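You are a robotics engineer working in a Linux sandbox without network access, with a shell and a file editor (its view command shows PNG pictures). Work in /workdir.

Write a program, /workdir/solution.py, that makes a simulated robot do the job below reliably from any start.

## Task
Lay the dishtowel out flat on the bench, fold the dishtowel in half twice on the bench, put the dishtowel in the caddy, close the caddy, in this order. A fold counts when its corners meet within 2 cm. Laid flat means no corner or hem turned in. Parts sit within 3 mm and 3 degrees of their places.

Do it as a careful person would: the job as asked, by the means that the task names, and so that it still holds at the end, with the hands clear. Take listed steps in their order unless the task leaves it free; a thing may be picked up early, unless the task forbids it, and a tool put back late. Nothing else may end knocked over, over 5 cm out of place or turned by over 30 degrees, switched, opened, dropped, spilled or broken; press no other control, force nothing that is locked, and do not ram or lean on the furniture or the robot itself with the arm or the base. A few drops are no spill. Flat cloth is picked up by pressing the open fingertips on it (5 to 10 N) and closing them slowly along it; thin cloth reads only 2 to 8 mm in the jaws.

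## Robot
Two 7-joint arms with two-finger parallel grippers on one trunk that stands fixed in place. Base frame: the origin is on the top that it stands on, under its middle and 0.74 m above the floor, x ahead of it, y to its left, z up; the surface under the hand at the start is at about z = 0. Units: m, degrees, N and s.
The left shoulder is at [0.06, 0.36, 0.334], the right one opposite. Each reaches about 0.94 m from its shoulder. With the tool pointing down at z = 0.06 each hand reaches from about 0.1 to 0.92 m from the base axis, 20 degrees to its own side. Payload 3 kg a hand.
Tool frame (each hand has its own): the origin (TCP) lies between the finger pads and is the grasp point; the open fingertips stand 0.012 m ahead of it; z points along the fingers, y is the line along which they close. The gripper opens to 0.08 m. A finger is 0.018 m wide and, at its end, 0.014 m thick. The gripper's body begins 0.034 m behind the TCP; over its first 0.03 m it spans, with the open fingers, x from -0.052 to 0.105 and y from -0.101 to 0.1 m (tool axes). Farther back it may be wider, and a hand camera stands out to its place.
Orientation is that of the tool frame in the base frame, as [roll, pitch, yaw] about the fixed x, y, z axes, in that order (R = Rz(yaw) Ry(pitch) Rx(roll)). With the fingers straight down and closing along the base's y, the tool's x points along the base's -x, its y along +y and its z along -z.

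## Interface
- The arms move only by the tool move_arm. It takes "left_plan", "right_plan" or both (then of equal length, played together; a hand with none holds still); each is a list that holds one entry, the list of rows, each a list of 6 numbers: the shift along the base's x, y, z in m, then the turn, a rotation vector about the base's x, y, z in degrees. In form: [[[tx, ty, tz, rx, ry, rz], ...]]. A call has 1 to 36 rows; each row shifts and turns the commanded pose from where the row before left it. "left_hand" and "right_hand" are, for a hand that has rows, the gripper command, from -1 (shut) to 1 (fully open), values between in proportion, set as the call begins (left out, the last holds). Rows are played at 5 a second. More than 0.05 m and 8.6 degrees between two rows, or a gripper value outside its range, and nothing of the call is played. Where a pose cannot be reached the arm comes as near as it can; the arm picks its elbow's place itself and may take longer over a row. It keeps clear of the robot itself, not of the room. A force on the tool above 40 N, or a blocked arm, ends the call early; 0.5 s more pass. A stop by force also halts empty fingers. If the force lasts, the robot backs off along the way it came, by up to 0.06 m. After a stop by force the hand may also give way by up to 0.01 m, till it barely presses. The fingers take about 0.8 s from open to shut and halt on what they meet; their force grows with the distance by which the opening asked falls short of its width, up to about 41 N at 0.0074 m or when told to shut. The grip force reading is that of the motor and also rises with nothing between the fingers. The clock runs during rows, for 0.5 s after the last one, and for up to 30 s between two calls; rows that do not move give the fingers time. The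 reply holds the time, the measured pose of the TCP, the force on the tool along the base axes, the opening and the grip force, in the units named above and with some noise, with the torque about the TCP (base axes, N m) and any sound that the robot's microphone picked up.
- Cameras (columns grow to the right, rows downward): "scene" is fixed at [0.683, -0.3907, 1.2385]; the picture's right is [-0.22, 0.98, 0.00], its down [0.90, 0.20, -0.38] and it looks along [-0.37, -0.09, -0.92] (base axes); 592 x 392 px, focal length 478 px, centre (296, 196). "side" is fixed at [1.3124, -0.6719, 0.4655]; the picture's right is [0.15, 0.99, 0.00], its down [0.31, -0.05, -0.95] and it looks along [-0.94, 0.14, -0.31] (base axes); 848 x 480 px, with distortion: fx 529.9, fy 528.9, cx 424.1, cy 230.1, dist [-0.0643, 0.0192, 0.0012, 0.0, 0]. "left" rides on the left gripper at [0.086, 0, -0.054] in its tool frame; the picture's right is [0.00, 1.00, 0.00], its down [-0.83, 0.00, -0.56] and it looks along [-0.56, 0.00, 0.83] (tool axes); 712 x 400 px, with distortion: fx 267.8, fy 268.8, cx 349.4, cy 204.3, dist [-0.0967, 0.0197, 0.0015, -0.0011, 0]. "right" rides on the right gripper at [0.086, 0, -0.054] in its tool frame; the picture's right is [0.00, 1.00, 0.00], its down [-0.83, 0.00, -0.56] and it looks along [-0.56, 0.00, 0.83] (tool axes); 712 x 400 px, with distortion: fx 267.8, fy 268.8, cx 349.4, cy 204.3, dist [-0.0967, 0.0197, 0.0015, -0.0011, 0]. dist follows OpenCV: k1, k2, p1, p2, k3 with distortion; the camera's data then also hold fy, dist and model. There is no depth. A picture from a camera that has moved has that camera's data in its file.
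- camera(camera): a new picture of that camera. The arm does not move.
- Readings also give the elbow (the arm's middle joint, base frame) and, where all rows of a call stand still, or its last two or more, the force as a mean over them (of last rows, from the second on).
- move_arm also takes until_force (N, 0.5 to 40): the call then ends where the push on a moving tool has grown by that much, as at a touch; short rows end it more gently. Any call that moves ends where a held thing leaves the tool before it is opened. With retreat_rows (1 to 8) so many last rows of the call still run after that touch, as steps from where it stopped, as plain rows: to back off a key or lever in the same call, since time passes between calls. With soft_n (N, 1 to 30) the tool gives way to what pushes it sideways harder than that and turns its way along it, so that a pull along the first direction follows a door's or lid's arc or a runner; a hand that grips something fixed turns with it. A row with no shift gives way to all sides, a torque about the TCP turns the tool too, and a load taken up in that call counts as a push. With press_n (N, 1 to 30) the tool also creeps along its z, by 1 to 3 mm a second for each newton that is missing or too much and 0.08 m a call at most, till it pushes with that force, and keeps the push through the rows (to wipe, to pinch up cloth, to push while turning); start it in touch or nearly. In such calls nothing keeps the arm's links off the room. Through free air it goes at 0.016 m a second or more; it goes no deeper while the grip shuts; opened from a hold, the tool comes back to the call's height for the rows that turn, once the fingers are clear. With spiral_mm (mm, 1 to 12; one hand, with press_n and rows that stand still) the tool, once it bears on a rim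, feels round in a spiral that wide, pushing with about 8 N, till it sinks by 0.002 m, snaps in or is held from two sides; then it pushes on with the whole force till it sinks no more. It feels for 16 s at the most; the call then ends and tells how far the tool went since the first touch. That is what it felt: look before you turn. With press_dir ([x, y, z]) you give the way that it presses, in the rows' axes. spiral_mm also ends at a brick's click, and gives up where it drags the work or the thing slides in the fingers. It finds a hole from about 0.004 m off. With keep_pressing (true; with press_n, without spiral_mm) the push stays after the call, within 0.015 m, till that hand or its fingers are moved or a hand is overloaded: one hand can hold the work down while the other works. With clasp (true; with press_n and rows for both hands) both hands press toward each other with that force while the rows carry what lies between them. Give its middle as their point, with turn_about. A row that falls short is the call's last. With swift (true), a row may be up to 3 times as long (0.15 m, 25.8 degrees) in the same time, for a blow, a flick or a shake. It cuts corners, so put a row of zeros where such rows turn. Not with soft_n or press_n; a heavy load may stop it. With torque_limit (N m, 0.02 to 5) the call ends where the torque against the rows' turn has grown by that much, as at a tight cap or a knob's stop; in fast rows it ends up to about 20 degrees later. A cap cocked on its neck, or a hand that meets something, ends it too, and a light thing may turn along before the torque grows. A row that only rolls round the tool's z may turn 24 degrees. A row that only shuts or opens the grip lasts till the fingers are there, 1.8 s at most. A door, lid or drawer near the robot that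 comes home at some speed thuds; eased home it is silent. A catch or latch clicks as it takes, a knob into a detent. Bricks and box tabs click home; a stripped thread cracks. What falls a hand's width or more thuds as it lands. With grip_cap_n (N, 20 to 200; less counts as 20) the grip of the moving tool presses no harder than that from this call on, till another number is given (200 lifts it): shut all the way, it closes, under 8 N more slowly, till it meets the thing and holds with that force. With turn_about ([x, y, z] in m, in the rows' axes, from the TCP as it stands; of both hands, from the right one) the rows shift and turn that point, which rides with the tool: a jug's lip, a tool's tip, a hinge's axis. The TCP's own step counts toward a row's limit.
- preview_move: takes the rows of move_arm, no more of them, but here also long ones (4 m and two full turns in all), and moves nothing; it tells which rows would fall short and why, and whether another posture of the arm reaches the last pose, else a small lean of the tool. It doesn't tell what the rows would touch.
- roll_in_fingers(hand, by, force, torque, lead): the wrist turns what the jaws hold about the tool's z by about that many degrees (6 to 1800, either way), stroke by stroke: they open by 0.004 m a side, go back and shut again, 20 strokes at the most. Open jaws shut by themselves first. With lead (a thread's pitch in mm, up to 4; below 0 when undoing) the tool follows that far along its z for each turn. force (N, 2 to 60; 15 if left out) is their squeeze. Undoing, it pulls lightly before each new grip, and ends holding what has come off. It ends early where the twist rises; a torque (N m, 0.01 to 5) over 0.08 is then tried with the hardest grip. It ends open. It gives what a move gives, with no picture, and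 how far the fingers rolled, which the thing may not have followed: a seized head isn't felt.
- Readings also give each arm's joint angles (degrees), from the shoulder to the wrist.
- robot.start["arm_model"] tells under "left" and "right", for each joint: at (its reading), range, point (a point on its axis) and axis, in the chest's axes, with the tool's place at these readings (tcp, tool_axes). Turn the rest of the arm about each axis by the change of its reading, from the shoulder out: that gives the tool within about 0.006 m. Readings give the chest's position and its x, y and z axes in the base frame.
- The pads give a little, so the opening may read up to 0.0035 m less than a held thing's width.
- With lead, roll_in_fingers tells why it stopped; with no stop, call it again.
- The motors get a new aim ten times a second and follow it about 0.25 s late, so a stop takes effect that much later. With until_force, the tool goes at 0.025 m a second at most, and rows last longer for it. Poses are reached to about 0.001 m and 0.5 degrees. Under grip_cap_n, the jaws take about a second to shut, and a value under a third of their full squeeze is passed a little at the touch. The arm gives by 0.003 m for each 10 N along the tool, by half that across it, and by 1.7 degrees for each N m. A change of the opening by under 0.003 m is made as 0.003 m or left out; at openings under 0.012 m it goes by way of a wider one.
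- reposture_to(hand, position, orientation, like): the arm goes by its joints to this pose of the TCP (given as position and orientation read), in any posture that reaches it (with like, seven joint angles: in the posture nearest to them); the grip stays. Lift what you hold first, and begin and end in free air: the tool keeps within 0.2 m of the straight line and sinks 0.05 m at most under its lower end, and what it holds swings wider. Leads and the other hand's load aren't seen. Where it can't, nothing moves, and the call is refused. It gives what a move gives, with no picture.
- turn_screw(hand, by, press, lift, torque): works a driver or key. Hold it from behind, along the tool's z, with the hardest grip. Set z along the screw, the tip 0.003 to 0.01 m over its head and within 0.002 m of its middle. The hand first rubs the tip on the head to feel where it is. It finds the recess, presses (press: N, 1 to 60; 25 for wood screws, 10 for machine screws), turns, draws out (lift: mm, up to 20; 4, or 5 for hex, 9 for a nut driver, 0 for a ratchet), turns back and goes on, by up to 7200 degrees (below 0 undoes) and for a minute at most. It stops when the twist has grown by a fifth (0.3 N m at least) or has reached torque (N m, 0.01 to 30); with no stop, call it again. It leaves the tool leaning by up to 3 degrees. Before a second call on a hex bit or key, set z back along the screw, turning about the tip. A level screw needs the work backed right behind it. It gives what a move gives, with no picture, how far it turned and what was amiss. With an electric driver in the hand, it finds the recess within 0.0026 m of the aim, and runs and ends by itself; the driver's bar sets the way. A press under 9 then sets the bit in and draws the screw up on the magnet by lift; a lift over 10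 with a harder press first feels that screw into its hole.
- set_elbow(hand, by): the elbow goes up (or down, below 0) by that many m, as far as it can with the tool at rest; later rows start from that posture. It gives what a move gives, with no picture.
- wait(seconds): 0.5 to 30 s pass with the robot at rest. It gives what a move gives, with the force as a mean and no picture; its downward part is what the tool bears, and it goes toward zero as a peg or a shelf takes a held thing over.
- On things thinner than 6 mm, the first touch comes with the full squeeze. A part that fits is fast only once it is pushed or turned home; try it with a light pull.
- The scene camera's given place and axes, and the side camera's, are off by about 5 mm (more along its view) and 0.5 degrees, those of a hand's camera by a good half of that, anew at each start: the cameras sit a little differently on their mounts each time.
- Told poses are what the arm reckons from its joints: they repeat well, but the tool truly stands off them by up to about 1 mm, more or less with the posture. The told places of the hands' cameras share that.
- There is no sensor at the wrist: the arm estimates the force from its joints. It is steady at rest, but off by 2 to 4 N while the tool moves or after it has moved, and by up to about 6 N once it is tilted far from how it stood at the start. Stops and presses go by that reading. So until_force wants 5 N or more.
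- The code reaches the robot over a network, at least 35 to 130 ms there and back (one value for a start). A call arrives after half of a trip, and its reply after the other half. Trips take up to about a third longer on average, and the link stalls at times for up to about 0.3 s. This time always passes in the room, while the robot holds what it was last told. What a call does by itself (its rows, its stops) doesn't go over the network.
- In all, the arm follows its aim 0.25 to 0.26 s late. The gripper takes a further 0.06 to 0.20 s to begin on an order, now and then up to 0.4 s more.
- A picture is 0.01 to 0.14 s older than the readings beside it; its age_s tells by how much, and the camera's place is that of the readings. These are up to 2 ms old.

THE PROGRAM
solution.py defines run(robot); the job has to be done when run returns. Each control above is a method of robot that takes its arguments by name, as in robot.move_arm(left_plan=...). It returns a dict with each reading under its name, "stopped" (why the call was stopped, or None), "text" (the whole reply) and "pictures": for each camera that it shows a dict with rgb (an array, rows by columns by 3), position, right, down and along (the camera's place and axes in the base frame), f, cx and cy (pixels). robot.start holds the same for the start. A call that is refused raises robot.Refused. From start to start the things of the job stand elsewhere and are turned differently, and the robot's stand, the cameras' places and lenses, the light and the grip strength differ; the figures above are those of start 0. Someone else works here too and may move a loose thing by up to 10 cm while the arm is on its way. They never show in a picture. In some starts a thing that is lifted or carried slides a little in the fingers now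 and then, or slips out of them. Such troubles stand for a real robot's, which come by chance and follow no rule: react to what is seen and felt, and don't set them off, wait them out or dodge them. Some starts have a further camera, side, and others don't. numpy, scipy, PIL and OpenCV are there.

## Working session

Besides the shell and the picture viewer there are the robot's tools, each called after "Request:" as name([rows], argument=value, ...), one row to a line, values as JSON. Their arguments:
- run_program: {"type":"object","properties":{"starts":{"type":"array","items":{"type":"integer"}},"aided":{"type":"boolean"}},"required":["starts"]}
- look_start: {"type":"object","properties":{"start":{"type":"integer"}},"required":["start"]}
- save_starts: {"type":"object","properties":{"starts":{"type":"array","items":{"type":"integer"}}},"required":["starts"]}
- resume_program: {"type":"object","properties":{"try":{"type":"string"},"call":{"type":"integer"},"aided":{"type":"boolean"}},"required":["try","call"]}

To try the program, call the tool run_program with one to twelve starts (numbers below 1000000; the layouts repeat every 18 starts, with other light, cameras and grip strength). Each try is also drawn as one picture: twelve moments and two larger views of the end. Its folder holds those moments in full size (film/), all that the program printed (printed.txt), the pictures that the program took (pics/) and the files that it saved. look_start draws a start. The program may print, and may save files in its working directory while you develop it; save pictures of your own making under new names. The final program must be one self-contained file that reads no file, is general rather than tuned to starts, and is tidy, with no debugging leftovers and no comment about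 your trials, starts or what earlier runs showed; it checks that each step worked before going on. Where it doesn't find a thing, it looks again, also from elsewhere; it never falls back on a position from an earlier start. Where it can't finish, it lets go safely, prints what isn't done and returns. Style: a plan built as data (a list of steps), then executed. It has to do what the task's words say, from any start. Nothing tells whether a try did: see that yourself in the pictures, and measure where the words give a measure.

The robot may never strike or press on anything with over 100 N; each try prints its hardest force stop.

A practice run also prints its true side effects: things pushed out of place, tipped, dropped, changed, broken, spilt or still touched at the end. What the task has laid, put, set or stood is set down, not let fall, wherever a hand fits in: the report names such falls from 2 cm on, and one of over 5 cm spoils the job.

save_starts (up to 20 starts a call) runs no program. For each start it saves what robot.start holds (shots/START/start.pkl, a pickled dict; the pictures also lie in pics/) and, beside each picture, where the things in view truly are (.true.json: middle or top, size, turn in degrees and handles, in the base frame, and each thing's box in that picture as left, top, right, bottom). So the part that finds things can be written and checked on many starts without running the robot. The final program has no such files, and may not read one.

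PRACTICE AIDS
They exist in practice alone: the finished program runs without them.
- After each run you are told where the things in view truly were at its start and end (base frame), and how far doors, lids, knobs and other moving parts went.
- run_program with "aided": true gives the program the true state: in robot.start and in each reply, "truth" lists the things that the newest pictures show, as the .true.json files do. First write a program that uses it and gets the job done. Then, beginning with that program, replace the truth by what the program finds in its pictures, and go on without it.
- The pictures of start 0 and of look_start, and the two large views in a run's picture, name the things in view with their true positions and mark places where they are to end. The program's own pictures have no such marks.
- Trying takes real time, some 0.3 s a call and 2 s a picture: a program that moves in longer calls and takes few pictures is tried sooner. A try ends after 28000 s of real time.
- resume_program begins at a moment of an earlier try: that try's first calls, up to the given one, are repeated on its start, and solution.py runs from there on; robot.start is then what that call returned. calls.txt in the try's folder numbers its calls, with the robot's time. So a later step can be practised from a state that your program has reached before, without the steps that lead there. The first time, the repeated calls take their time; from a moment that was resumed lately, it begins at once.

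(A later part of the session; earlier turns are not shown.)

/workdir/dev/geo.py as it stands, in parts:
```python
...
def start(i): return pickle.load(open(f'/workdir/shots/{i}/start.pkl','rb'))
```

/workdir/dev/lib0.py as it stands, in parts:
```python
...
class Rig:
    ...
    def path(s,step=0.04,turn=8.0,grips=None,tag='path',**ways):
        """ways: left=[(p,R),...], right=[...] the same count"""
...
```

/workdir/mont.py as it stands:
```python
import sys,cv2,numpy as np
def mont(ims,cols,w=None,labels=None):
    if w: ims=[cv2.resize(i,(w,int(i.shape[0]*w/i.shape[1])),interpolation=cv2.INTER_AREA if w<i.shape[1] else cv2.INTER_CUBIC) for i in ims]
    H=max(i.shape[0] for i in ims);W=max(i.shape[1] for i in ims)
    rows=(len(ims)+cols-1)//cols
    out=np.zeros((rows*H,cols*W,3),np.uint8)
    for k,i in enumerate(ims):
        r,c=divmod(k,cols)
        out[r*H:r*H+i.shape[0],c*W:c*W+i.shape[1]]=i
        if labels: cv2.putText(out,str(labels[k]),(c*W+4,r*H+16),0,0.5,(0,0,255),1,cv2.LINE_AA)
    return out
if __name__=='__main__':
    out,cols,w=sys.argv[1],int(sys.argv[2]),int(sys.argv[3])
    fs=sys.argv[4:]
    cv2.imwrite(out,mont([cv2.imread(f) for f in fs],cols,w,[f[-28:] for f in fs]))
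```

View /workdir/m1.png

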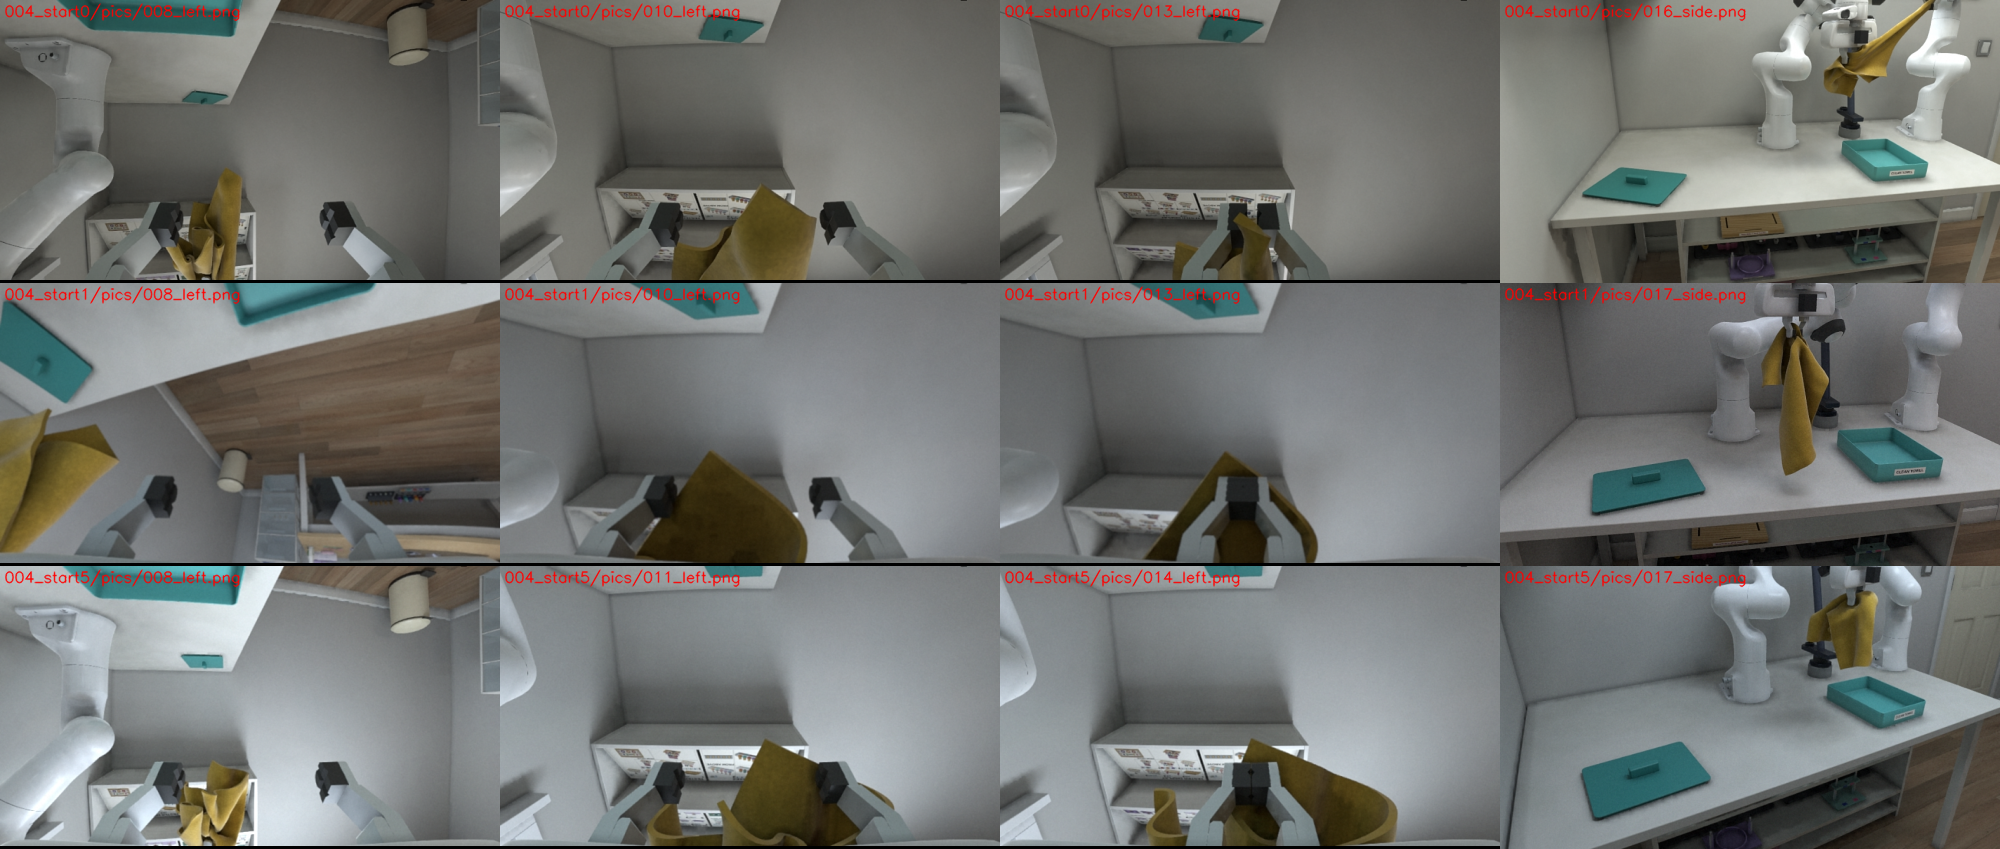

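View /workdir/m2.png

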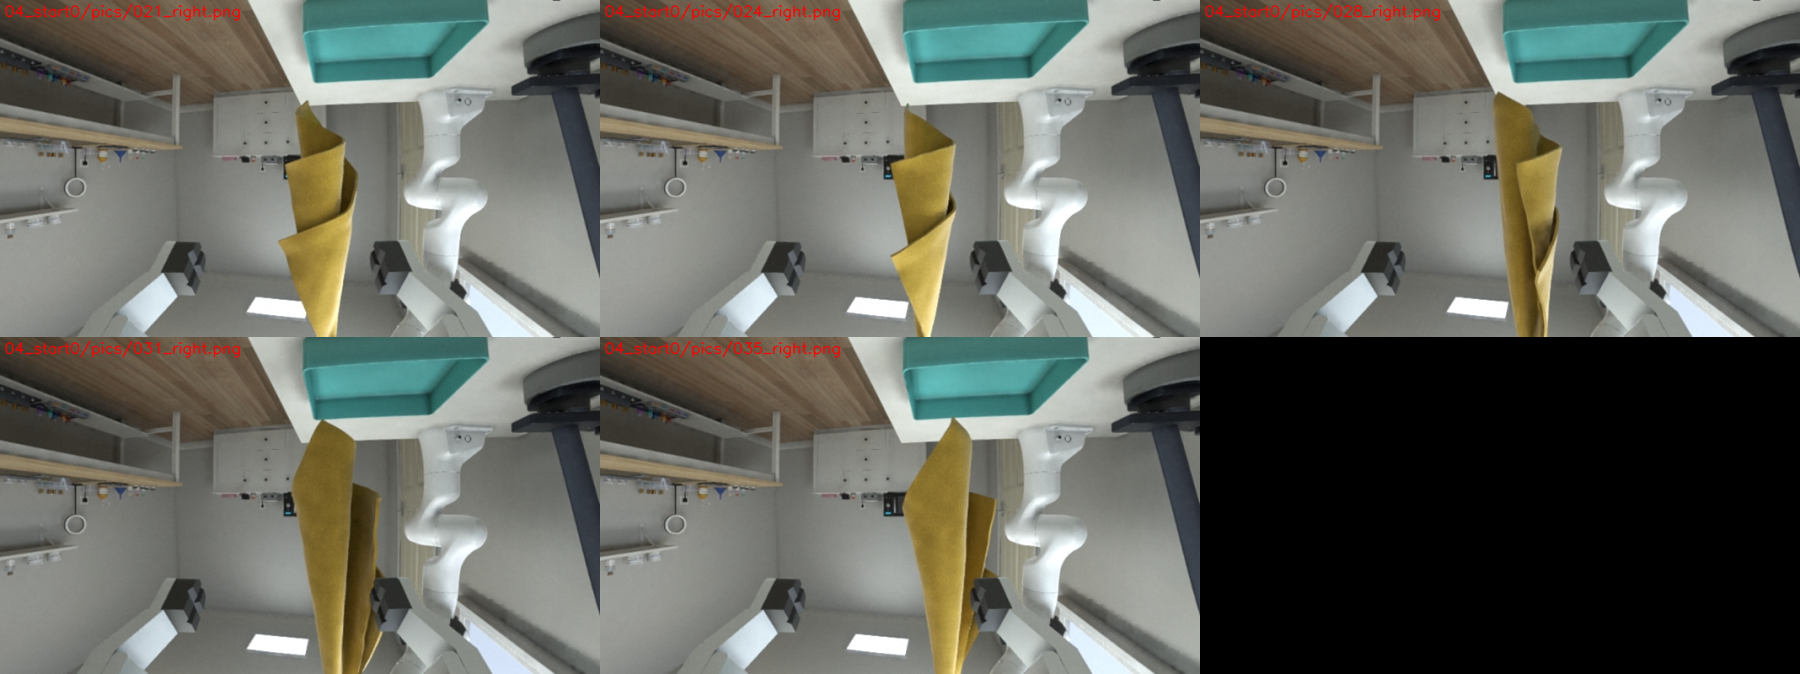

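```bash
cd /workdir; cat > dev/core.py <<'E'
from collections import namedtuple

import cv2
import numpy as np
from scipy import ndimage, optimize
from scipy.spatial.transform import Rotation

Pose = namedtuple("Pose", "p yaw lean", defaults=(0.0,))
BASE = {"left": np.array([0.06, 0.36]), "right": np.array([0.06, -0.36])}
CLOTH = 0.004


class Trouble(Exception):
    pass


def unit(v):
    v = np.asarray(v, float)
    return v / max(np.linalg.norm(v), 1e-9)


def heading(degrees):
    return np.array([np.cos(np.radians(degrees)), np.sin(np.radians(degrees))])


def bearing(v):
    return float(np.degrees(np.arctan2(v[1], v[0])))


def near(angle, to, period=360.0):
    return to + (angle - to + period / 2) % period - period / 2


def at(xy, z, yaw, lean=0.0):
    return Pose(np.array([xy[0], xy[1], z], float), float(yaw), float(lean))


def axes(pose):
    turn = Rotation.from_euler("yz", [-pose.lean, pose.yaw], degrees=True)
    return turn.as_matrix() @ np.diag([-1.0, 1.0, -1.0])


def blend(a, b, t, around=None):
    p = a.p + t * (b.p - a.p)
    if around is not None:
        u, v = a.p[:2] - around, b.p[:2] - around
        radius = (1 - t) * np.linalg.norm(u) + t * np.linalg.norm(v)
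        p[:2] = around + radius * heading((1 - t) * bearing(u) + t * bearing(v))
    return Pose(p, a.yaw + t * (b.yaw - a.yaw), a.lean + t * (b.lean - a.lean))


class Arms:
    def __init__(self, robot):
        self.robot = robot
        self.now = dict(robot.start)
        self.yaw = {"left": 0.0, "right": 0.0}

    def position(self, hand):
        return np.array(self.now[hand + "_position"], float)

    def rotation(self, hand):
        return Rotation.from_euler("xyz", self.now[hand + "_orientation"], degrees=True).as_matrix()

    def gap(self, hand):
        return self.now[hand + "_finger_gap"]

    def pose(self, hand):
        r = self.rotation(hand)
        self.yaw[hand] = yaw = near(bearing(r[:2, 1]) - 90, self.yaw[hand])
        lean = np.degrees(np.arctan2(r[:2, 2] @ heading(yaw), -r[2, 2]))
        return Pose(self.position(hand), yaw, float(lean))

    def play(self, rows, gaps=None, **options):
        count = len(next(iter(rows.values())))
        for first in range(0, count, 36):
            call = {h + "_plan": [r[first:first + 36]] for h, r in rows.items()}
            for hand, gap in (gaps or {}).items():
                call[hand + "_hand"] = float(np.clip(gap / 0.04 - 1, -1, 1))
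            self.now.update(self.robot.move_arm(**call, **options))
            if self.now["stopped"]:
                break
        return self.now["stopped"]

    def move(self, ways, gaps=None, step=0.045, swing=False, **options):
        ways = {h: [w] if isinstance(w, Pose) else list(w) for h, w in ways.items()}
        last = {h: self.pose(h) for h in ways}
        trails = {h: [] for h in ways}
        for leg in range(len(next(iter(ways.values())))):
            count = 1
            for hand, way in ways.items():
                a, b = last[hand], way[leg]
                line = [blend(a, b, t, BASE[hand] if swing else None).p for t in np.linspace(0, 1, 9)]
                length = 8 * np.linalg.norm(np.diff(line, axis=0), axis=1).max()
                turn = np.hypot(b.yaw - a.yaw, b.lean - a.lean)
                count = max(count, int(np.ceil(max(length / step, turn / 8.0))))
            for hand, way in ways.items():
                trails[hand] += [blend(last[hand], way[leg], (i + 1) / count, BASE[hand] if swing else None)
                                 for i in range(count)]
                last[hand] = way[leg]
        rows = {}
        for hand, trail in trails.items():
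            p, r, rows[hand] = self.position(hand), self.rotation(hand), []
            for pose in trail:
                turn = Rotation.from_matrix(axes(pose) @ r.T).as_rotvec(degrees=True)
                turn *= min(1.0, 8.5 / max(np.linalg.norm(turn), 1e-9))
                rows[hand].append([*map(float, pose.p - p), *map(float, turn)])
                p, r = pose.p, Rotation.from_rotvec(turn, degrees=True).as_matrix() @ r
        stopped = self.play(rows, gaps, **options)
        for hand, trail in trails.items():
            here = self.position(hand)
            self.yaw[hand] = (min(trail, key=lambda q: np.linalg.norm(q.p - here)) if stopped else trail[-1]).yaw
        return stopped

    def rest(self, hands, rows=1, gap=None, **options):
        gaps = None if gap is None else {h: gap for h in hands}
        return self.play({h: [[0.0] * 6] * rows for h in hands}, gaps, **options)

    def picture(self, camera):
        reply = self.robot.camera(camera=camera)
        self.now.update(reply)
        return View(reply["pictures"][camera], camera in BASE)


class View:
    def __init__(self, picture, on_hand=False):
        self.rgb = np.ascontiguousarray(picture["rgb"])
        self.origin = np.array(picture["position"], float)
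        self.axes = np.array([picture["right"], picture["down"], picture["along"]], float)
        self.matrix = np.array([[picture["f"], 0, picture["cx"]],
                                [0, picture.get("fy", picture["f"]), picture["cy"]], [0, 0, 1]], float)
        self.dist = np.array(picture.get("dist", [0] * 5), float)
        self.on_hand = on_hand

    def project(self, points):
        q = (np.asarray(points, float) - self.origin) @ self.axes.T
        depth = np.maximum(q[..., 2], 1e-6)
        x, y = q[..., 0] / depth, q[..., 1] / depth
        k1, k2, p1, p2, k3 = self.dist
        r = np.minimum(x * x + y * y, 5.0)
        s = 1 + r * (k1 + r * (k2 + r * k3))
        u = x * s + 2 * p1 * x * y + p2 * (r + 2 * x * x)
        v = y * s + p1 * (r + 2 * y * y) + 2 * p2 * x * y
        return np.stack([u, v], -1) * self.matrix.diagonal()[:2] + self.matrix[:2, 2] - 0.5

    def rays(self, pixels):
        flat = np.asarray(pixels, float).reshape(-1, 1, 2) + 0.5
        flat = cv2.undistortPointsIter(flat, self.matrix, self.dist, None, None, (3, 30, 1e-9)).reshape(-1, 2)
        return np.c_[flat, np.ones(len(flat))] @ self.axes

    def on_level(self, pixels, z):
        d = self.rays(pixels)
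        return (self.origin + d * ((z - self.origin[2]) / np.minimum(d[:, 2], -1e-3))[:, None])[:, :2]

    def yellow(self):
        r, g, b = np.moveaxis(cv2.GaussianBlur(self.rgb.astype(np.float32), (0, 0), 0.8), -1, 0)
        share = (np.minimum(r, g) - b) / (np.maximum(r, g) + 8)
        return share

    def topview(self, x0, x1, y0, y1, z=CLOTH, cell=0.001, image=None):
        x, y = np.meshgrid(np.arange(x0, x1, cell), np.arange(y0, y1, cell), indexing="ij")
        uv = self.project(np.stack([x, y, np.full_like(x, z)], -1)).astype(np.float32)
        return cv2.remap(self.rgb if image is None else image, uv[..., 0], uv[..., 1], cv2.INTER_LINEAR)
E
cat > dev/dbg.py <<'E'


import time as _time, pickle as _pickle, json as _json
_T0 = _time.time()
def log(*a):
    with open('log.txt', 'a') as f: print(*a, file=f)
class Spy:
    """development wrapper: logs every call"""
    def __init__(s, robot):
        s._r = robot; s.start = robot.start; s.Refused = robot.Refused; s.n = 0; s.truth = robot.start.get('truth'); s.t = robot.start['time']
    def thing(s, name='dishtowel'):
        t = s.truth
        if isinstance(t, dict): t = t['things']
        for x in t or []:
            if x['name'] == name: return x
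    def __getattr__(s, name):
        def call(**k):
            r = getattr(s._r, name)(**k); s.n += 1
            if r.get('truth'): s.truth = r['truth']
            s.t = r.get('time', s.t)
            head = f"[{s.n} t={s.t:.1f} rt={_time.time()-_T0:.0f}]"
            if name == 'camera':
                t = s.thing()
                log(head, 'pic', k['camera'], *([t['own_corners'], t['lies_open'], t['top_z']] if t else []))
                p = r['pictures'][k['camera']]
                cv2.imwrite(f"v{s.n:03d}_{k['camera']}.png", np.ascontiguousarray(p['rgb'][:, :, ::-1]))
                _json.dump({**{a: np.asarray(b).tolist() for a, b in p.items() if a != 'rgb'}, 'truth': s.truth,
                            'now': {a: b for a, b in r.items() if a.endswith(('_position', '_orientation', '_gap'))}},
                           open(f"v{s.n:03d}_{k['camera']}.json", 'w'))
            elif name == 'preview_move': log(head, r['text'])
            else:
                hs = [h for h in ('left', 'right') if h + '_plan' in k or k.get('hand') == h] or ['left', 'right']
                o = {a: b for a, b in k.items() if not a.endswith('_plan')}
                extra = [l for l in r['text'].split('\n') if l and not l.startswith(('time', 'left', 'right', 'chest', 'stopped'))]
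                log(head, *[f"{h[0].upper()}{np.round(r[h+'_position'],3).tolist()} F{r[h+'_contact_force'][2]} g{r[h+'_finger_gap']*1000:.1f}/{r[h+'_finger_force']:.0f}" for h in hs],
                    ' '.join(f'{a}={b:.2f}' if isinstance(b,float) else f'{a}={b}' for a, b in o.items()), ('STOP ' + r['stopped'][8:75]) if r['stopped'] else '', *extra)
                if r['stopped'] and 'as much as' not in r['stopped']: log('    joints', *[r[h+'_joint angles'] for h in hs])
            return r
        return call
E
cat > dev/e1.py <<'E'
def pinch(a, poses, gap=0.05, f=8):
    up = lambda z: {h: q._replace(p=np.array([q.p[0], q.p[1], z])) for h, q in poses.items()}
    a.move(up(0.026), {h: gap for h in poses})
    a.move(up(0.008), step=0.005, until_force=5)
    a.rest(poses, 1, gap=0, press_n=f)
def run(robot):
    s = Spy(robot); a = Arms(s)
    t = s.thing(); c = np.array(t['centre'][:2])
    a.move({'right': [at(c + [0.03, 0.0], 0.28, -60, -25)], 'left': at([.45, .15], .3, -80, 40)}, swing=True)
    a.picture('right')
    k = np.array(t['own_corners'][3][:2]); d = heading(bearing(c - k) + 5)
    p = k + 0.045 * d; yaw = near(bearing(-d), -120)
    a.move({'right': at(p, 0.1, yaw)}, {'right': 0.05})
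    pinch(a, {'right': at(p, 0, yaw)})
    a.move({'right': [at(p + 0.03 * d, 0.2, yaw), at([.25, -.62], .35, -60), at([.38, -.4], .53, 0), at([.38, -.22], .53, 0)]})
    a.rest(['right'], 2)
    a.picture('left')
    a.move({'right': [at([.38, -.24], .46, 0), at([.38, -.42], .26, 0), at([.38, -.62], .1, 0)]}, step=0.04)
    a.move({'left': at([.42, -.25], .3, -80, -10)})
    a.picture('left')
E
cat dev/core.py dev/dbg.py dev/e1.py > solution.py
```

```text
(no output)
```

Request:
run_program(starts=[0,2,3,6,7,9,11,13], aided=true)

```text
start 0: the program ran to its end; ended at 26 s after 12 calls; force stops 0; side effects: hand towel is still touched; picture: runs/005_start0/film.png
truly, at the start (base frame, m): dishtowel middle [0.088, -0.811, 0.018], its own corners [[0.085, -0.896, 0.003], [0.211, -0.769, 0.003], [0.028, -0.698, 0.003], [-0.042, -0.906, 0.004]], 32% lying open; bench top [0.152, -0.335, 0.0], turned 90.0 degrees; towel box top [0.342, -0.04, 0.004], turned 90.0 degrees; caddy lid middle [0.385, -0.894, 0.018], turned 159.0 degrees; caddy middle [0.342, -0.04, 0.028], turned 90.0 degrees
truly, at the end (base frame, m): dishtowel middle [0.359, -0.441, 0.028], its own corners [[0.349, -0.412, 0.021], [0.315, -0.236, 0.003], [0.42, -0.408, 0.008], [0.41, -0.616, 0.053]], 32% lying open; bench top [0.152, -0.335, 0.0], turned 90.0 degrees; towel box top [0.342, -0.04, 0.004], turned 90.0 degrees; caddy lid middle [0.385, -0.894, 0.018], turned 159.0 degrees; caddy middle [0.342, -0.04, 0.028], turned 90.0 degrees

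start 2: the program ran to its end; ended at 24 s after 12 calls; force stops 0; side effects: hand towel is still touched; picture: runs/005_start2/film.png
truly, at the start (base frame, m): dishtowel middle [0.108, -0.677, 0.018], its own corners [[0.122, -0.755, 0.003], [0.22, -0.614, 0.003], [0.026, -0.585, 0.003], [0.001, -0.792, 0.003]], 31% lying open; bench top [0.152, -0.235, 0.0], turned 90.0 degrees; towel box top [0.342, 0.06, 0.004], turned 90.0 degrees; caddy lid middle [0.364, -0.649, 0.018], turned 167.0 degrees; caddy middle [0.342, 0.06, 0.028], turned 90.0 degrees
truly, at the end (base frame, m): dishtowel middle [0.359, -0.444, 0.026], its own corners [[0.437, -0.482, 0.003], [0.316, -0.274, 0.003], [0.407, -0.333, 0.003], [0.428, -0.627, 0.093]], 37% lying open; bench top [0.152, -0.235, 0.0], turned 90.0 degrees; towel box top [0.342, 0.06, 0.004], turned 90.0 degrees; caddy lid middle [0.364, -0.649, 0.018], turned 167.0 degrees; caddy middle [0.342, 0.06, 0.028], turned 90.0 degrees

start 3: the program ran to its end; ended at 29 s after 12 calls; force stops 0; side effects: hand towel is still touched; picture: runs/005_start3/film.png
truly, at the start (base frame, m): dishtowel middle [0.064, -0.778, 0.018], its own corners [[0.075, -0.857, 0.003], [0.177, -0.714, 0.003], [-0.012, -0.671, 0.003], [-0.061, -0.88, 0.004]], 32% lying open; bench top [0.152, -0.335, 0.0], turned 90.0 degrees; towel box top [0.342, -0.04, 0.004], turned 90.0 degrees; caddy lid middle [0.391, -0.8, 0.018], turned 3.0 degrees; caddy middle [0.342, -0.04, 0.028], turned 90.0 degrees
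truly, at the end (base frame, m): dishtowel middle [0.349, -0.443, 0.022], its own corners [[0.399, -0.378, 0.031], [0.321, -0.229, 0.01], [0.41, -0.387, 0.003], [0.409, -0.625, 0.056]], 36% lying open; bench top [0.152, -0.335, 0.0], turned 90.0 degrees; towel box top [0.342, -0.04, 0.004], turned 90.0 degrees; caddy lid middle [0.391, -0.8, 0.018], turned 3.0 degrees; caddy middle [0.342, -0.04, 0.028], turned 90.0 degrees

start 6: the program ran to its end; ended at 24 s after 12 calls; force stops 0; side effects: hand towel is still touched; picture: runs/005_start6/film.png
truly, at the start (base frame, m): dishtowel middle [0.093, -0.714, 0.018], its own corners [[0.107, -0.801, 0.003], [0.206, -0.652, 0.003], [0.013, -0.614, 0.004], [-0.017, -0.83, 0.004]], 31% lying open; bench top [0.152, -0.235, 0.0], turned 90.0 degrees; towel box top [0.342, 0.06, 0.004], turned 90.0 degrees; caddy lid middle [0.377, -0.786, 0.018], turned -5.0 degrees; caddy middle [0.342, 0.06, 0.028], turned 90.0 degrees
truly, at the end (base frame, m): dishtowel middle [0.354, -0.444, 0.022], its own corners [[0.472, -0.409, 0.016], [0.3, -0.236, 0.007], [0.396, -0.353, 0.003], [0.425, -0.628, 0.082]], 41% lying open; bench top [0.152, -0.235, 0.0], turned 90.0 degrees; towel box top [0.342, 0.06, 0.004], turned 90.0 degrees; caddy lid middle [0.377, -0.786, 0.018], turned -5.0 degrees; caddy middle [0.342, 0.06, 0.028], turned 90.0 degrees

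start 7: the program ran to its end; ended at 22 s after 12 calls; force stops 0; side effects: hand towel is still touched; picture: runs/005_start7/film.png
truly, at the start (base frame, m): dishtowel middle [0.111, -0.711, 0.019], its own corners [[0.127, -0.79, 0.003], [0.223, -0.647, 0.003], [0.031, -0.619, 0.003], [0.024, -0.832, 0.003]], 30% lying open; bench top [0.152, -0.235, 0.0], turned 90.0 degrees; towel box top [0.342, 0.06, 0.004], turned 90.0 degrees; caddy lid middle [0.38, -0.706, 0.018], turned 91.0 degrees; caddy middle [0.342, 0.06, 0.028], turned 90.0 degrees
truly, at the end (base frame, m): dishtowel middle [0.361, -0.458, 0.021], its own corners [[0.41, -0.443, 0.011], [0.351, -0.242, 0.004], [0.304, -0.365, 0.003], [0.384, -0.594, 0.02]], 38% lying open; bench top [0.152, -0.235, 0.0], turned 90.0 degrees; towel box top [0.342, 0.06, 0.004], turned 90.0 degrees; caddy lid middle [0.38, -0.706, 0.018], turned 91.0 degrees; caddy middle [0.342, 0.06, 0.028], turned 90.0 degrees

start 9: the program ran to its end; ended at 26 s after 12 calls; force stops 0; side effects: hand towel is still touched; picture: runs/005_start9/film.png
truly, at the start (base frame, m): dishtowel middle [0.06, -0.843, 0.019], its own corners [[0.067, -0.923, 0.003], [0.177, -0.783, 0.003], [-0.01, -0.745, 0.003], [-0.061, -0.958, 0.003]], 32% lying open; bench top [0.152, -0.335, 0.0], turned 90.0 degrees; towel box top [0.342, -0.04, 0.004], turned 90.0 degrees; caddy lid middle [0.38, -0.883, 0.018], turned -175.0 degrees; caddy middle [0.342, -0.04, 0.028], turned 90.0 degrees
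truly, at the end (base frame, m): dishtowel middle [0.344, -0.444, 0.022], its own corners [[0.4, -0.379, 0.03], [0.329, -0.222, 0.007], [0.39, -0.368, 0.003], [0.412, -0.622, 0.11]], 38% lying open; bench top [0.152, -0.335, 0.0], turned 90.0 degrees; towel box top [0.342, -0.04, 0.004], turned 90.0 degrees; caddy lid middle [0.38, -0.883, 0.018], turned -175.0 degrees; caddy middle [0.342, -0.04, 0.028], turned 90.0 degrees

start 11: the program ran to its end; ended at 23 s after 12 calls; force stops 0; side effects: hand towel is still touched; picture: runs/005_start11/film.png
truly, at the start (base frame, m): dishtowel middle [0.089, -0.807, 0.018], its own corners [[0.115, -0.878, 0.003], [0.187, -0.72, 0.003], [-0.006, -0.729, 0.003], [0.018, -0.957, 0.003]], 32% lying open; bench top [0.152, -0.335, 0.0], turned 90.0 degrees; towel box top [0.342, -0.04, 0.004], turned 90.0 degrees; caddy lid middle [0.381, -0.84, 0.018], turned 18.0 degrees; caddy middle [0.342, -0.04, 0.028], turned 90.0 degrees
truly, at the end (base frame, m): dishtowel middle [0.34, -0.436, 0.023], its own corners [[0.422, -0.384, 0.027], [0.334, -0.229, 0.003], [0.378, -0.342, 0.003], [0.42, -0.636, 0.083]], 42% lying open; bench top [0.152, -0.335, 0.0], turned 90.0 degrees; towel box top [0.342, -0.04, 0.004], turned 90.0 degrees; caddy lid middle [0.381, -0.84, 0.018], turned 18.0 degrees; caddy middle [0.342, -0.04, 0.028], turned 90.0 degrees

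start 13: the program ran to its end; ended at 24 s after 12 calls; force stops 0; side effects: none; picture: runs/005_start13/film.png
truly, at the start (base frame, m): dishtowel middle [0.094, -0.846, 0.019], its own corners [[0.108, -0.934, 0.003], [0.207, -0.785, 0.003], [0.013, -0.745, 0.003], [-0.001, -0.966, 0.004]], 30% lying open; bench top [0.152, -0.335, 0.0], turned 90.0 degrees; towel box top [0.342, -0.04, 0.004], turned 90.0 degrees; caddy lid middle [0.352, -0.787, 0.018], turned -7.0 degrees; caddy middle [0.342, -0.04, 0.028], turned 90.0 degrees
truly, at the end (base frame, m): dishtowel middle [0.092, -0.845, 0.018], its own corners [[0.109, -0.935, 0.003], [0.207, -0.785, 0.003], [0.013, -0.745, 0.003], [-0.031, -0.951, 0.004]], 31% lying open; bench top [0.152, -0.335, 0.0], turned 90.0 degrees; towel box top [0.342, -0.04, 0.004], turned 90.0 degrees; caddy lid middle [0.352, -0.787, 0.018], turned -7.0 degrees; caddy middle [0.342, -0.04, 0.028], turned 90.0 degrees
```

```bash
cd /workdir; ls runs/005_start0; cat runs/005_start0/log.txt; grep STOP runs/005*/log.txt | grep -v "as much"
```

```text
calls.txt
film
film.png
log.txt
pics
printed.txt
solution.py
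v002_right.json
v002_right.png
v009_left.json
v009_left.png
v012_left.json
v012_left.png
[1 t=3.0 rt=4] L[0.449, 0.15, 0.299] F-1.6 g80.2/0 R[0.118, -0.811, 0.28] F2.1 g80.2/0  
[2 t=3.0 rt=5] pic right [[0.085, -0.896, 0.003], [0.211, -0.769, 0.003], [0.028, -0.698, 0.003], [-0.042, -0.906, 0.004]] 0.32 0.053
[3 t=5.8 rt=9] R[-0.008, -0.877, 0.099] F-0.1 g50.2/0 right_hand=0.25 
[4 t=6.8 rt=11] R[-0.008, -0.876, 0.026] F-0.1 g50.2/0 right_hand=0.25 
[5 t=8.2 rt=17] R[-0.008, -0.877, 0.017] F3.0 g50.2/0 until_force=5 STOP in row 4 (right hand): the force on the tool changed by as much as 
[6 t=10.6 rt=29] R[-0.008, -0.878, 0.016] F8.1 g3.4/40 right_hand=-1.00 press_n=8 
[7 t=16.8 rt=57] R[0.38, -0.218, 0.526] F-0.5 g3.4/42  
[8 t=17.7 rt=61] R[0.38, -0.218, 0.526] F-0.1 g3.4/41  
[9 t=17.7 rt=63] pic left [[0.374, -0.212, 0.259], [0.318, -0.219, 0.066], [0.417, -0.142, 0.183], [0.41, -0.208, 0.481]] 0.14 0.522
[10 t=22.3 rt=82] R[0.381, -0.621, 0.101] F-0.6 g3.4/41  
[11 t=25.5 rt=94] L[0.421, -0.249, 0.302] F0.1 g80.2/0  
[12 t=25.5 rt=95] pic left [[0.349, -0.412, 0.021], [0.315, -0.236, 0.003], [0.42, -0.408, 0.008], [0.41, -0.616, 0.053]] 0.32 0.097
```

```bash
cd /workdir; cat > dev/tools.py <<'E'
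import sys,glob,json,re,os
sys.path.insert(0,'/workdir');sys.path.insert(0,'/workdir/dev')
from core import *
from mont import mont
def load(f):
    p=json.load(open(f[:-4]+'.json'));p['rgb']=cv2.imread(f)[:,:,::-1].copy()
    v=View(p,f.endswith(('left.png','right.png')));v.truth=p.get('truth');v.now=p.get('now');v.name=re.sub(r'.*runs/|start','',f)[:-4];return v
def thing(v,name='dishtowel'):
    t=v.truth
    if isinstance(t,dict): t=t['things']
    for x in t or []:
        if x['name']==name: return x
def top(v,box=(.12,.58,-.75,-.1),cell=.0015,gain=True):
    im=np.ascontiguousarray(v.topview(*box,cell=cell)[:,:,::-1])
    if gain: im=np.clip(im*(170/max(np.percentile(im,80),1)),0,255).astype(np.uint8)
    t=thing(v)
    if t:
        for i,c in enumerate(t['own_corners']):
            q=v.on_level(v.project(np.array([c])),CLOTH)[0]
            q=(int((q[1]-box[2])/cell),int((q[0]-box[0])/cell));cv2.circle(im,q,2,(0,0,255),-1);cv2.putText(im,str(i),(q[0]+3,q[1]),0,.4,(255,0,0))
    return im
def sheet(pats,cols=4,out='/workdir/m1.png',raw=None,**k):
    fs=[f for p in ([pats] if isinstance(pats,str) else pats) for f in sorted(glob.glob('/workdir/runs/'+p))]
    V=[load(f) for f in fs]
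    cv2.imwrite(out,mont([v.rgb[:,:,::-1] if raw else top(v,**k) for v in V],cols,raw,[v.name for v in V]))
E
cd dev; python3 -c "
from tools import *
sheet('005*/v012*.png'); sheet('005*/v002*.png',out='/workdir/m2.png',box=(-.15,.3,-1.05,-.5))"; grep -h "^\[6" ../runs/005*/log.txt
```

```text
[6 t=10.6 rt=29] R[-0.008, -0.878, 0.016] F8.1 g3.4/40 right_hand=-1.00 press_n=8 
[6 t=9.9 rt=27] R[0.034, -0.916, 0.016] F8.3 g4.0/27 right_hand=-1.00 press_n=8 
[6 t=9.9 rt=20] R[0.024, -0.929, 0.019] F8.0 g0.0/34 right_hand=-1.00 press_n=8 
[6 t=10.5 rt=28] R[0.029, -0.757, 0.016] F8.9 g3.8/36 right_hand=-1.00 press_n=8 
[6 t=14.7 rt=39] R[-0.029, -0.85, 0.016] F8.2 g5.3/7 right_hand=-1.00 press_n=8 
[6 t=10.3 rt=28] R[0.011, -0.796, 0.016] F7.3 g4.1/30 right_hand=-1.00 press_n=8 
[6 t=9.2 rt=20] R[0.047, -0.794, 0.018] F7.3 g2.9/32 right_hand=-1.00 press_n=8 
[6 t=11.6 rt=28] R[-0.032, -0.925, 0.016] F7.8 g4.7/22 right_hand=-1.00 press_n=8 
```

View /workdir/m1.png

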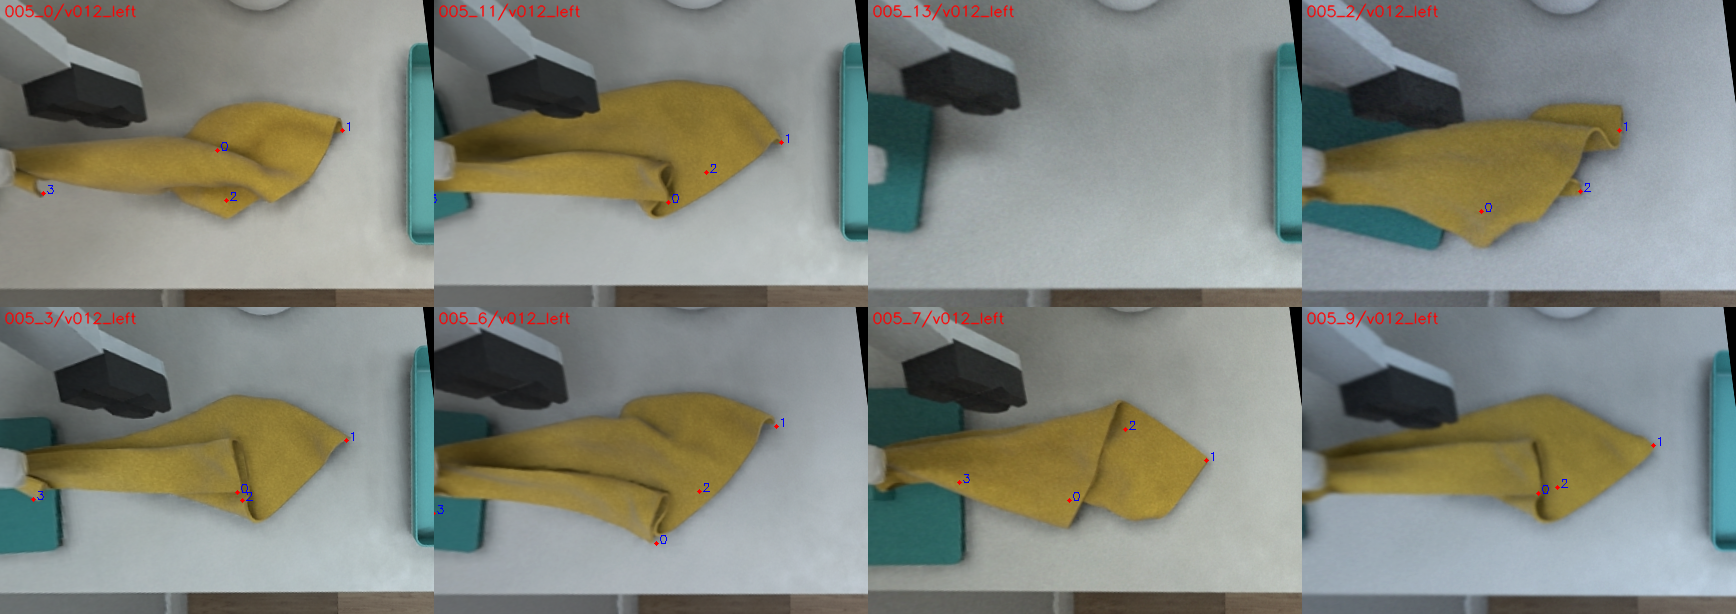

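View /workdir/m2.png

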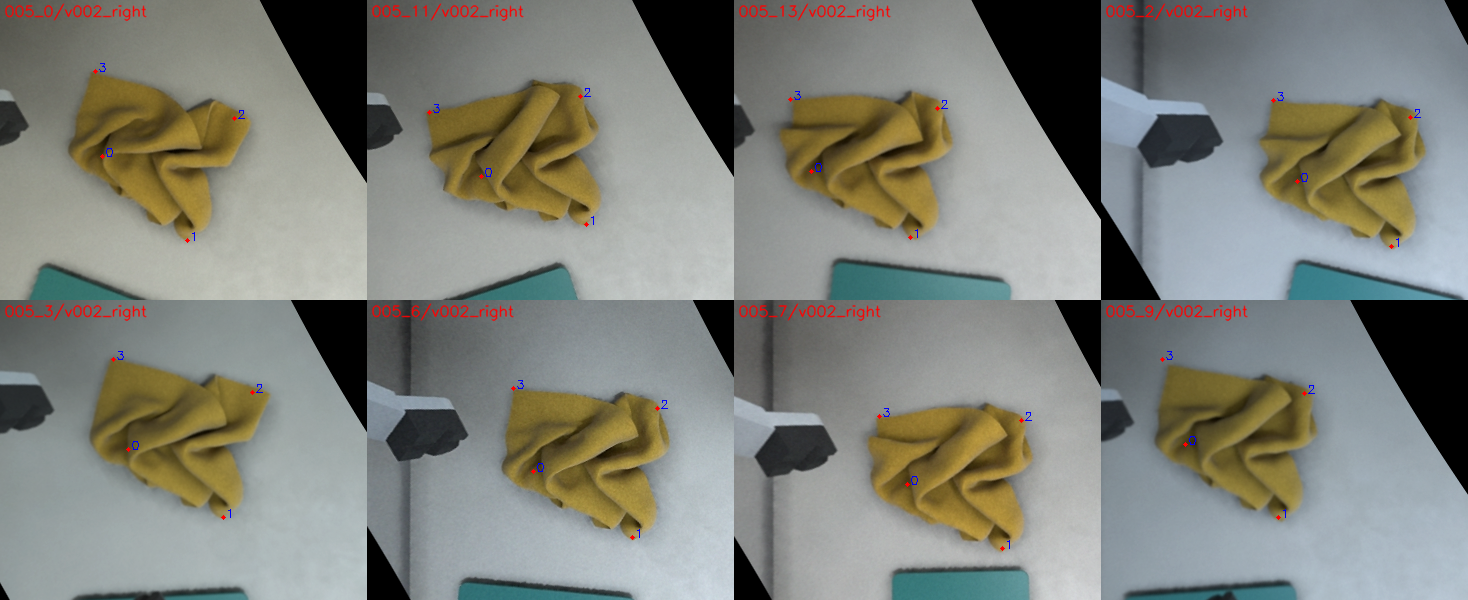

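```bash
cd /workdir; cat >> dev/core.py <<'E'


Corner = namedtuple("Corner", "tip inward angle blunt crooked")


class Outline:
    """The towel's silhouette on the bench, from one picture."""

    CELL = 0.001

    def __init__(self, view, box=(-0.24, 0.545, -1.09, 0.2)):
        self.view, self.zero = view, np.array([box[0], box[2]])
        share = view.yellow()
        strong = share[share > 0.38]
        level = 0.55 * np.median(strong) if strong.size > 200 else 1.0
        top = view.topview(*box, image=share)
        labels, count = ndimage.label(top > level)
        self.area = 0.0
        if not count:
            return
        sizes = np.bincount(labels[top > max(level, 0.38)], minlength=count + 1)
        self.mask = ndimage.binary_fill_holes(labels == sizes.argmax())
        self.area = self.mask.sum() * self.CELL ** 2
        self.centre = self.zero + np.array(ndimage.center_of_mass(self.mask)) * self.CELL
        self.depth = ndimage.distance_transform_edt(self.mask) * self.CELL
        rings, _ = cv2.findContours(self.mask.astype(np.uint8), cv2.RETR_EXTERNAL, cv2.CHAIN_APPROX_NONE)
        ring = max(rings, key=len)[:, 0, ::-1].astype(float)
        ring = ndimage.gaussian_filter1d(ring, 1.0, axis=0, mode="wrap")
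        if cv2.contourArea(ring.astype(np.float32), True) < 0:
            ring = ring[::-1]
        ring = np.r_[ring, ring[:1]]
        run = np.r_[0, np.cumsum(np.linalg.norm(np.diff(ring, axis=0), axis=1))]
        ring = np.stack([np.interp(np.arange(int(run[-1])), run, ring[:, i]) for i in (0, 1)], 1)
        self.ring = self.zero + ring * self.CELL

    def inside(self, points):
        index = ((np.atleast_2d(points) - self.zero) / self.CELL).T
        return ndimage.map_coordinates(self.depth, index, order=1)

    def corner_at(self, i, reach=45):
        n, sides = len(self.ring), []
        for sign in (-1, 1):
            part = self.ring[(i + sign * np.arange(6, reach)) % n]
            middle = part.mean(0)
            way = np.linalg.svd(part - middle, full_matrices=False)[2][0]
            way *= np.sign(way @ (part[-1] - part[0]))
            sides.append((middle, way, np.abs((part - middle) @ [way[1], -way[0]]).max()))
        (m, u, off_u), (k, v, off_v) = sides
        angle = (bearing(u) - bearing(v)) % 360
        tip, blunt = self.ring[i], 0.02
        if 20 < angle < 160:
            crossing = m + u * np.linalg.solve(np.c_[u, -v], k - m)[0]
            blunt = np.linalg.norm(self.ring[(i + np.arange(-8, 9)) % n] - crossing, axis=1).min()
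            tip = crossing if blunt < 0.005 else tip
        return Corner(tip, heading(bearing(v) + angle / 2), angle, blunt, max(off_u, off_v))

    def corners(self):
        bend = 0
        for span in (10, 25):
            u, v = np.roll(self.ring, span, 0) - self.ring, np.roll(self.ring, -span, 0) - self.ring
            bend = bend + np.degrees(np.arctan2(u[:, 1], u[:, 0]) - np.arctan2(v[:, 1], v[:, 0])) % 360 / 2
        peaks = np.nonzero((bend == ndimage.minimum_filter1d(bend, 31, mode="wrap")) & (bend < 145))[0]
        return [self.corner_at(i) for i in peaks]

    def farthest(self, point):
        return self.corner_at(int(np.linalg.norm(self.ring - point[:2], axis=1).argmax()))

    def pinch_spot(self, corner, gap, least=0.04):
        """The spot nearest to the corner's tip at which both fingertips stand on cloth."""
        patch = self.zero + np.argwhere(self.mask) * self.CELL
        patch = patch[np.linalg.norm(patch - corner.tip, axis=1) < 0.065]
        inward = unit(patch.mean(0) - corner.tip)
        across = np.array([-inward[1], inward[0]]) * (gap / 2 + 0.007)
        for depth in np.arange(least, 0.08, 0.002):
            spot = corner.tip + depth * inward
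            if self.inside([spot + across, spot - across]).min() > 0.005:
                break
        return spot, inward


def flaw(corner):
    return abs(corner.angle - 90) / 10 + corner.blunt / 0.002 + corner.crooked / 0.001
E
cd dev; cat >> tools.py <<'E'
def draw(v,box=(.12,.58,-.75,-.1),cell=.0015):
    im=top(v,box,cell);o=Outline(v)
    px=lambda q:(int((q[1]-box[2])/cell),int((q[0]-box[0])/cell))
    if o.area>0:
        cv2.polylines(im,[np.array([px(q) for q in o.ring])],True,(0,255,0),1)
        for c in o.corners():
            cv2.line(im,px(c.tip),px(c.tip+.02*c.inward),(255,0,255));cv2.putText(im,'%.0f/%.1f'%(c.angle,flaw(c)),px(c.tip),0,.4,(0,0,0))
    return im
def sheet2(pats,cols=4,out='/workdir/m1.png',**k):
    V=[load(f) for p in ([pats] if isinstance(pats,str) else pats) for f in sorted(glob.glob('/workdir/runs/'+p))]
    cv2.imwrite(out,mont([draw(v,**k) for v in V],cols,None,[v.name for v in V]))
E
time python3 -c "
from tools import *
sheet2('005*/v002*.png',box=(-.12,.25,-1.0,-.55),cell=.001)"
```

```text
real	0m1.939s
user	0m1.382s
sys	0m0.373s
```

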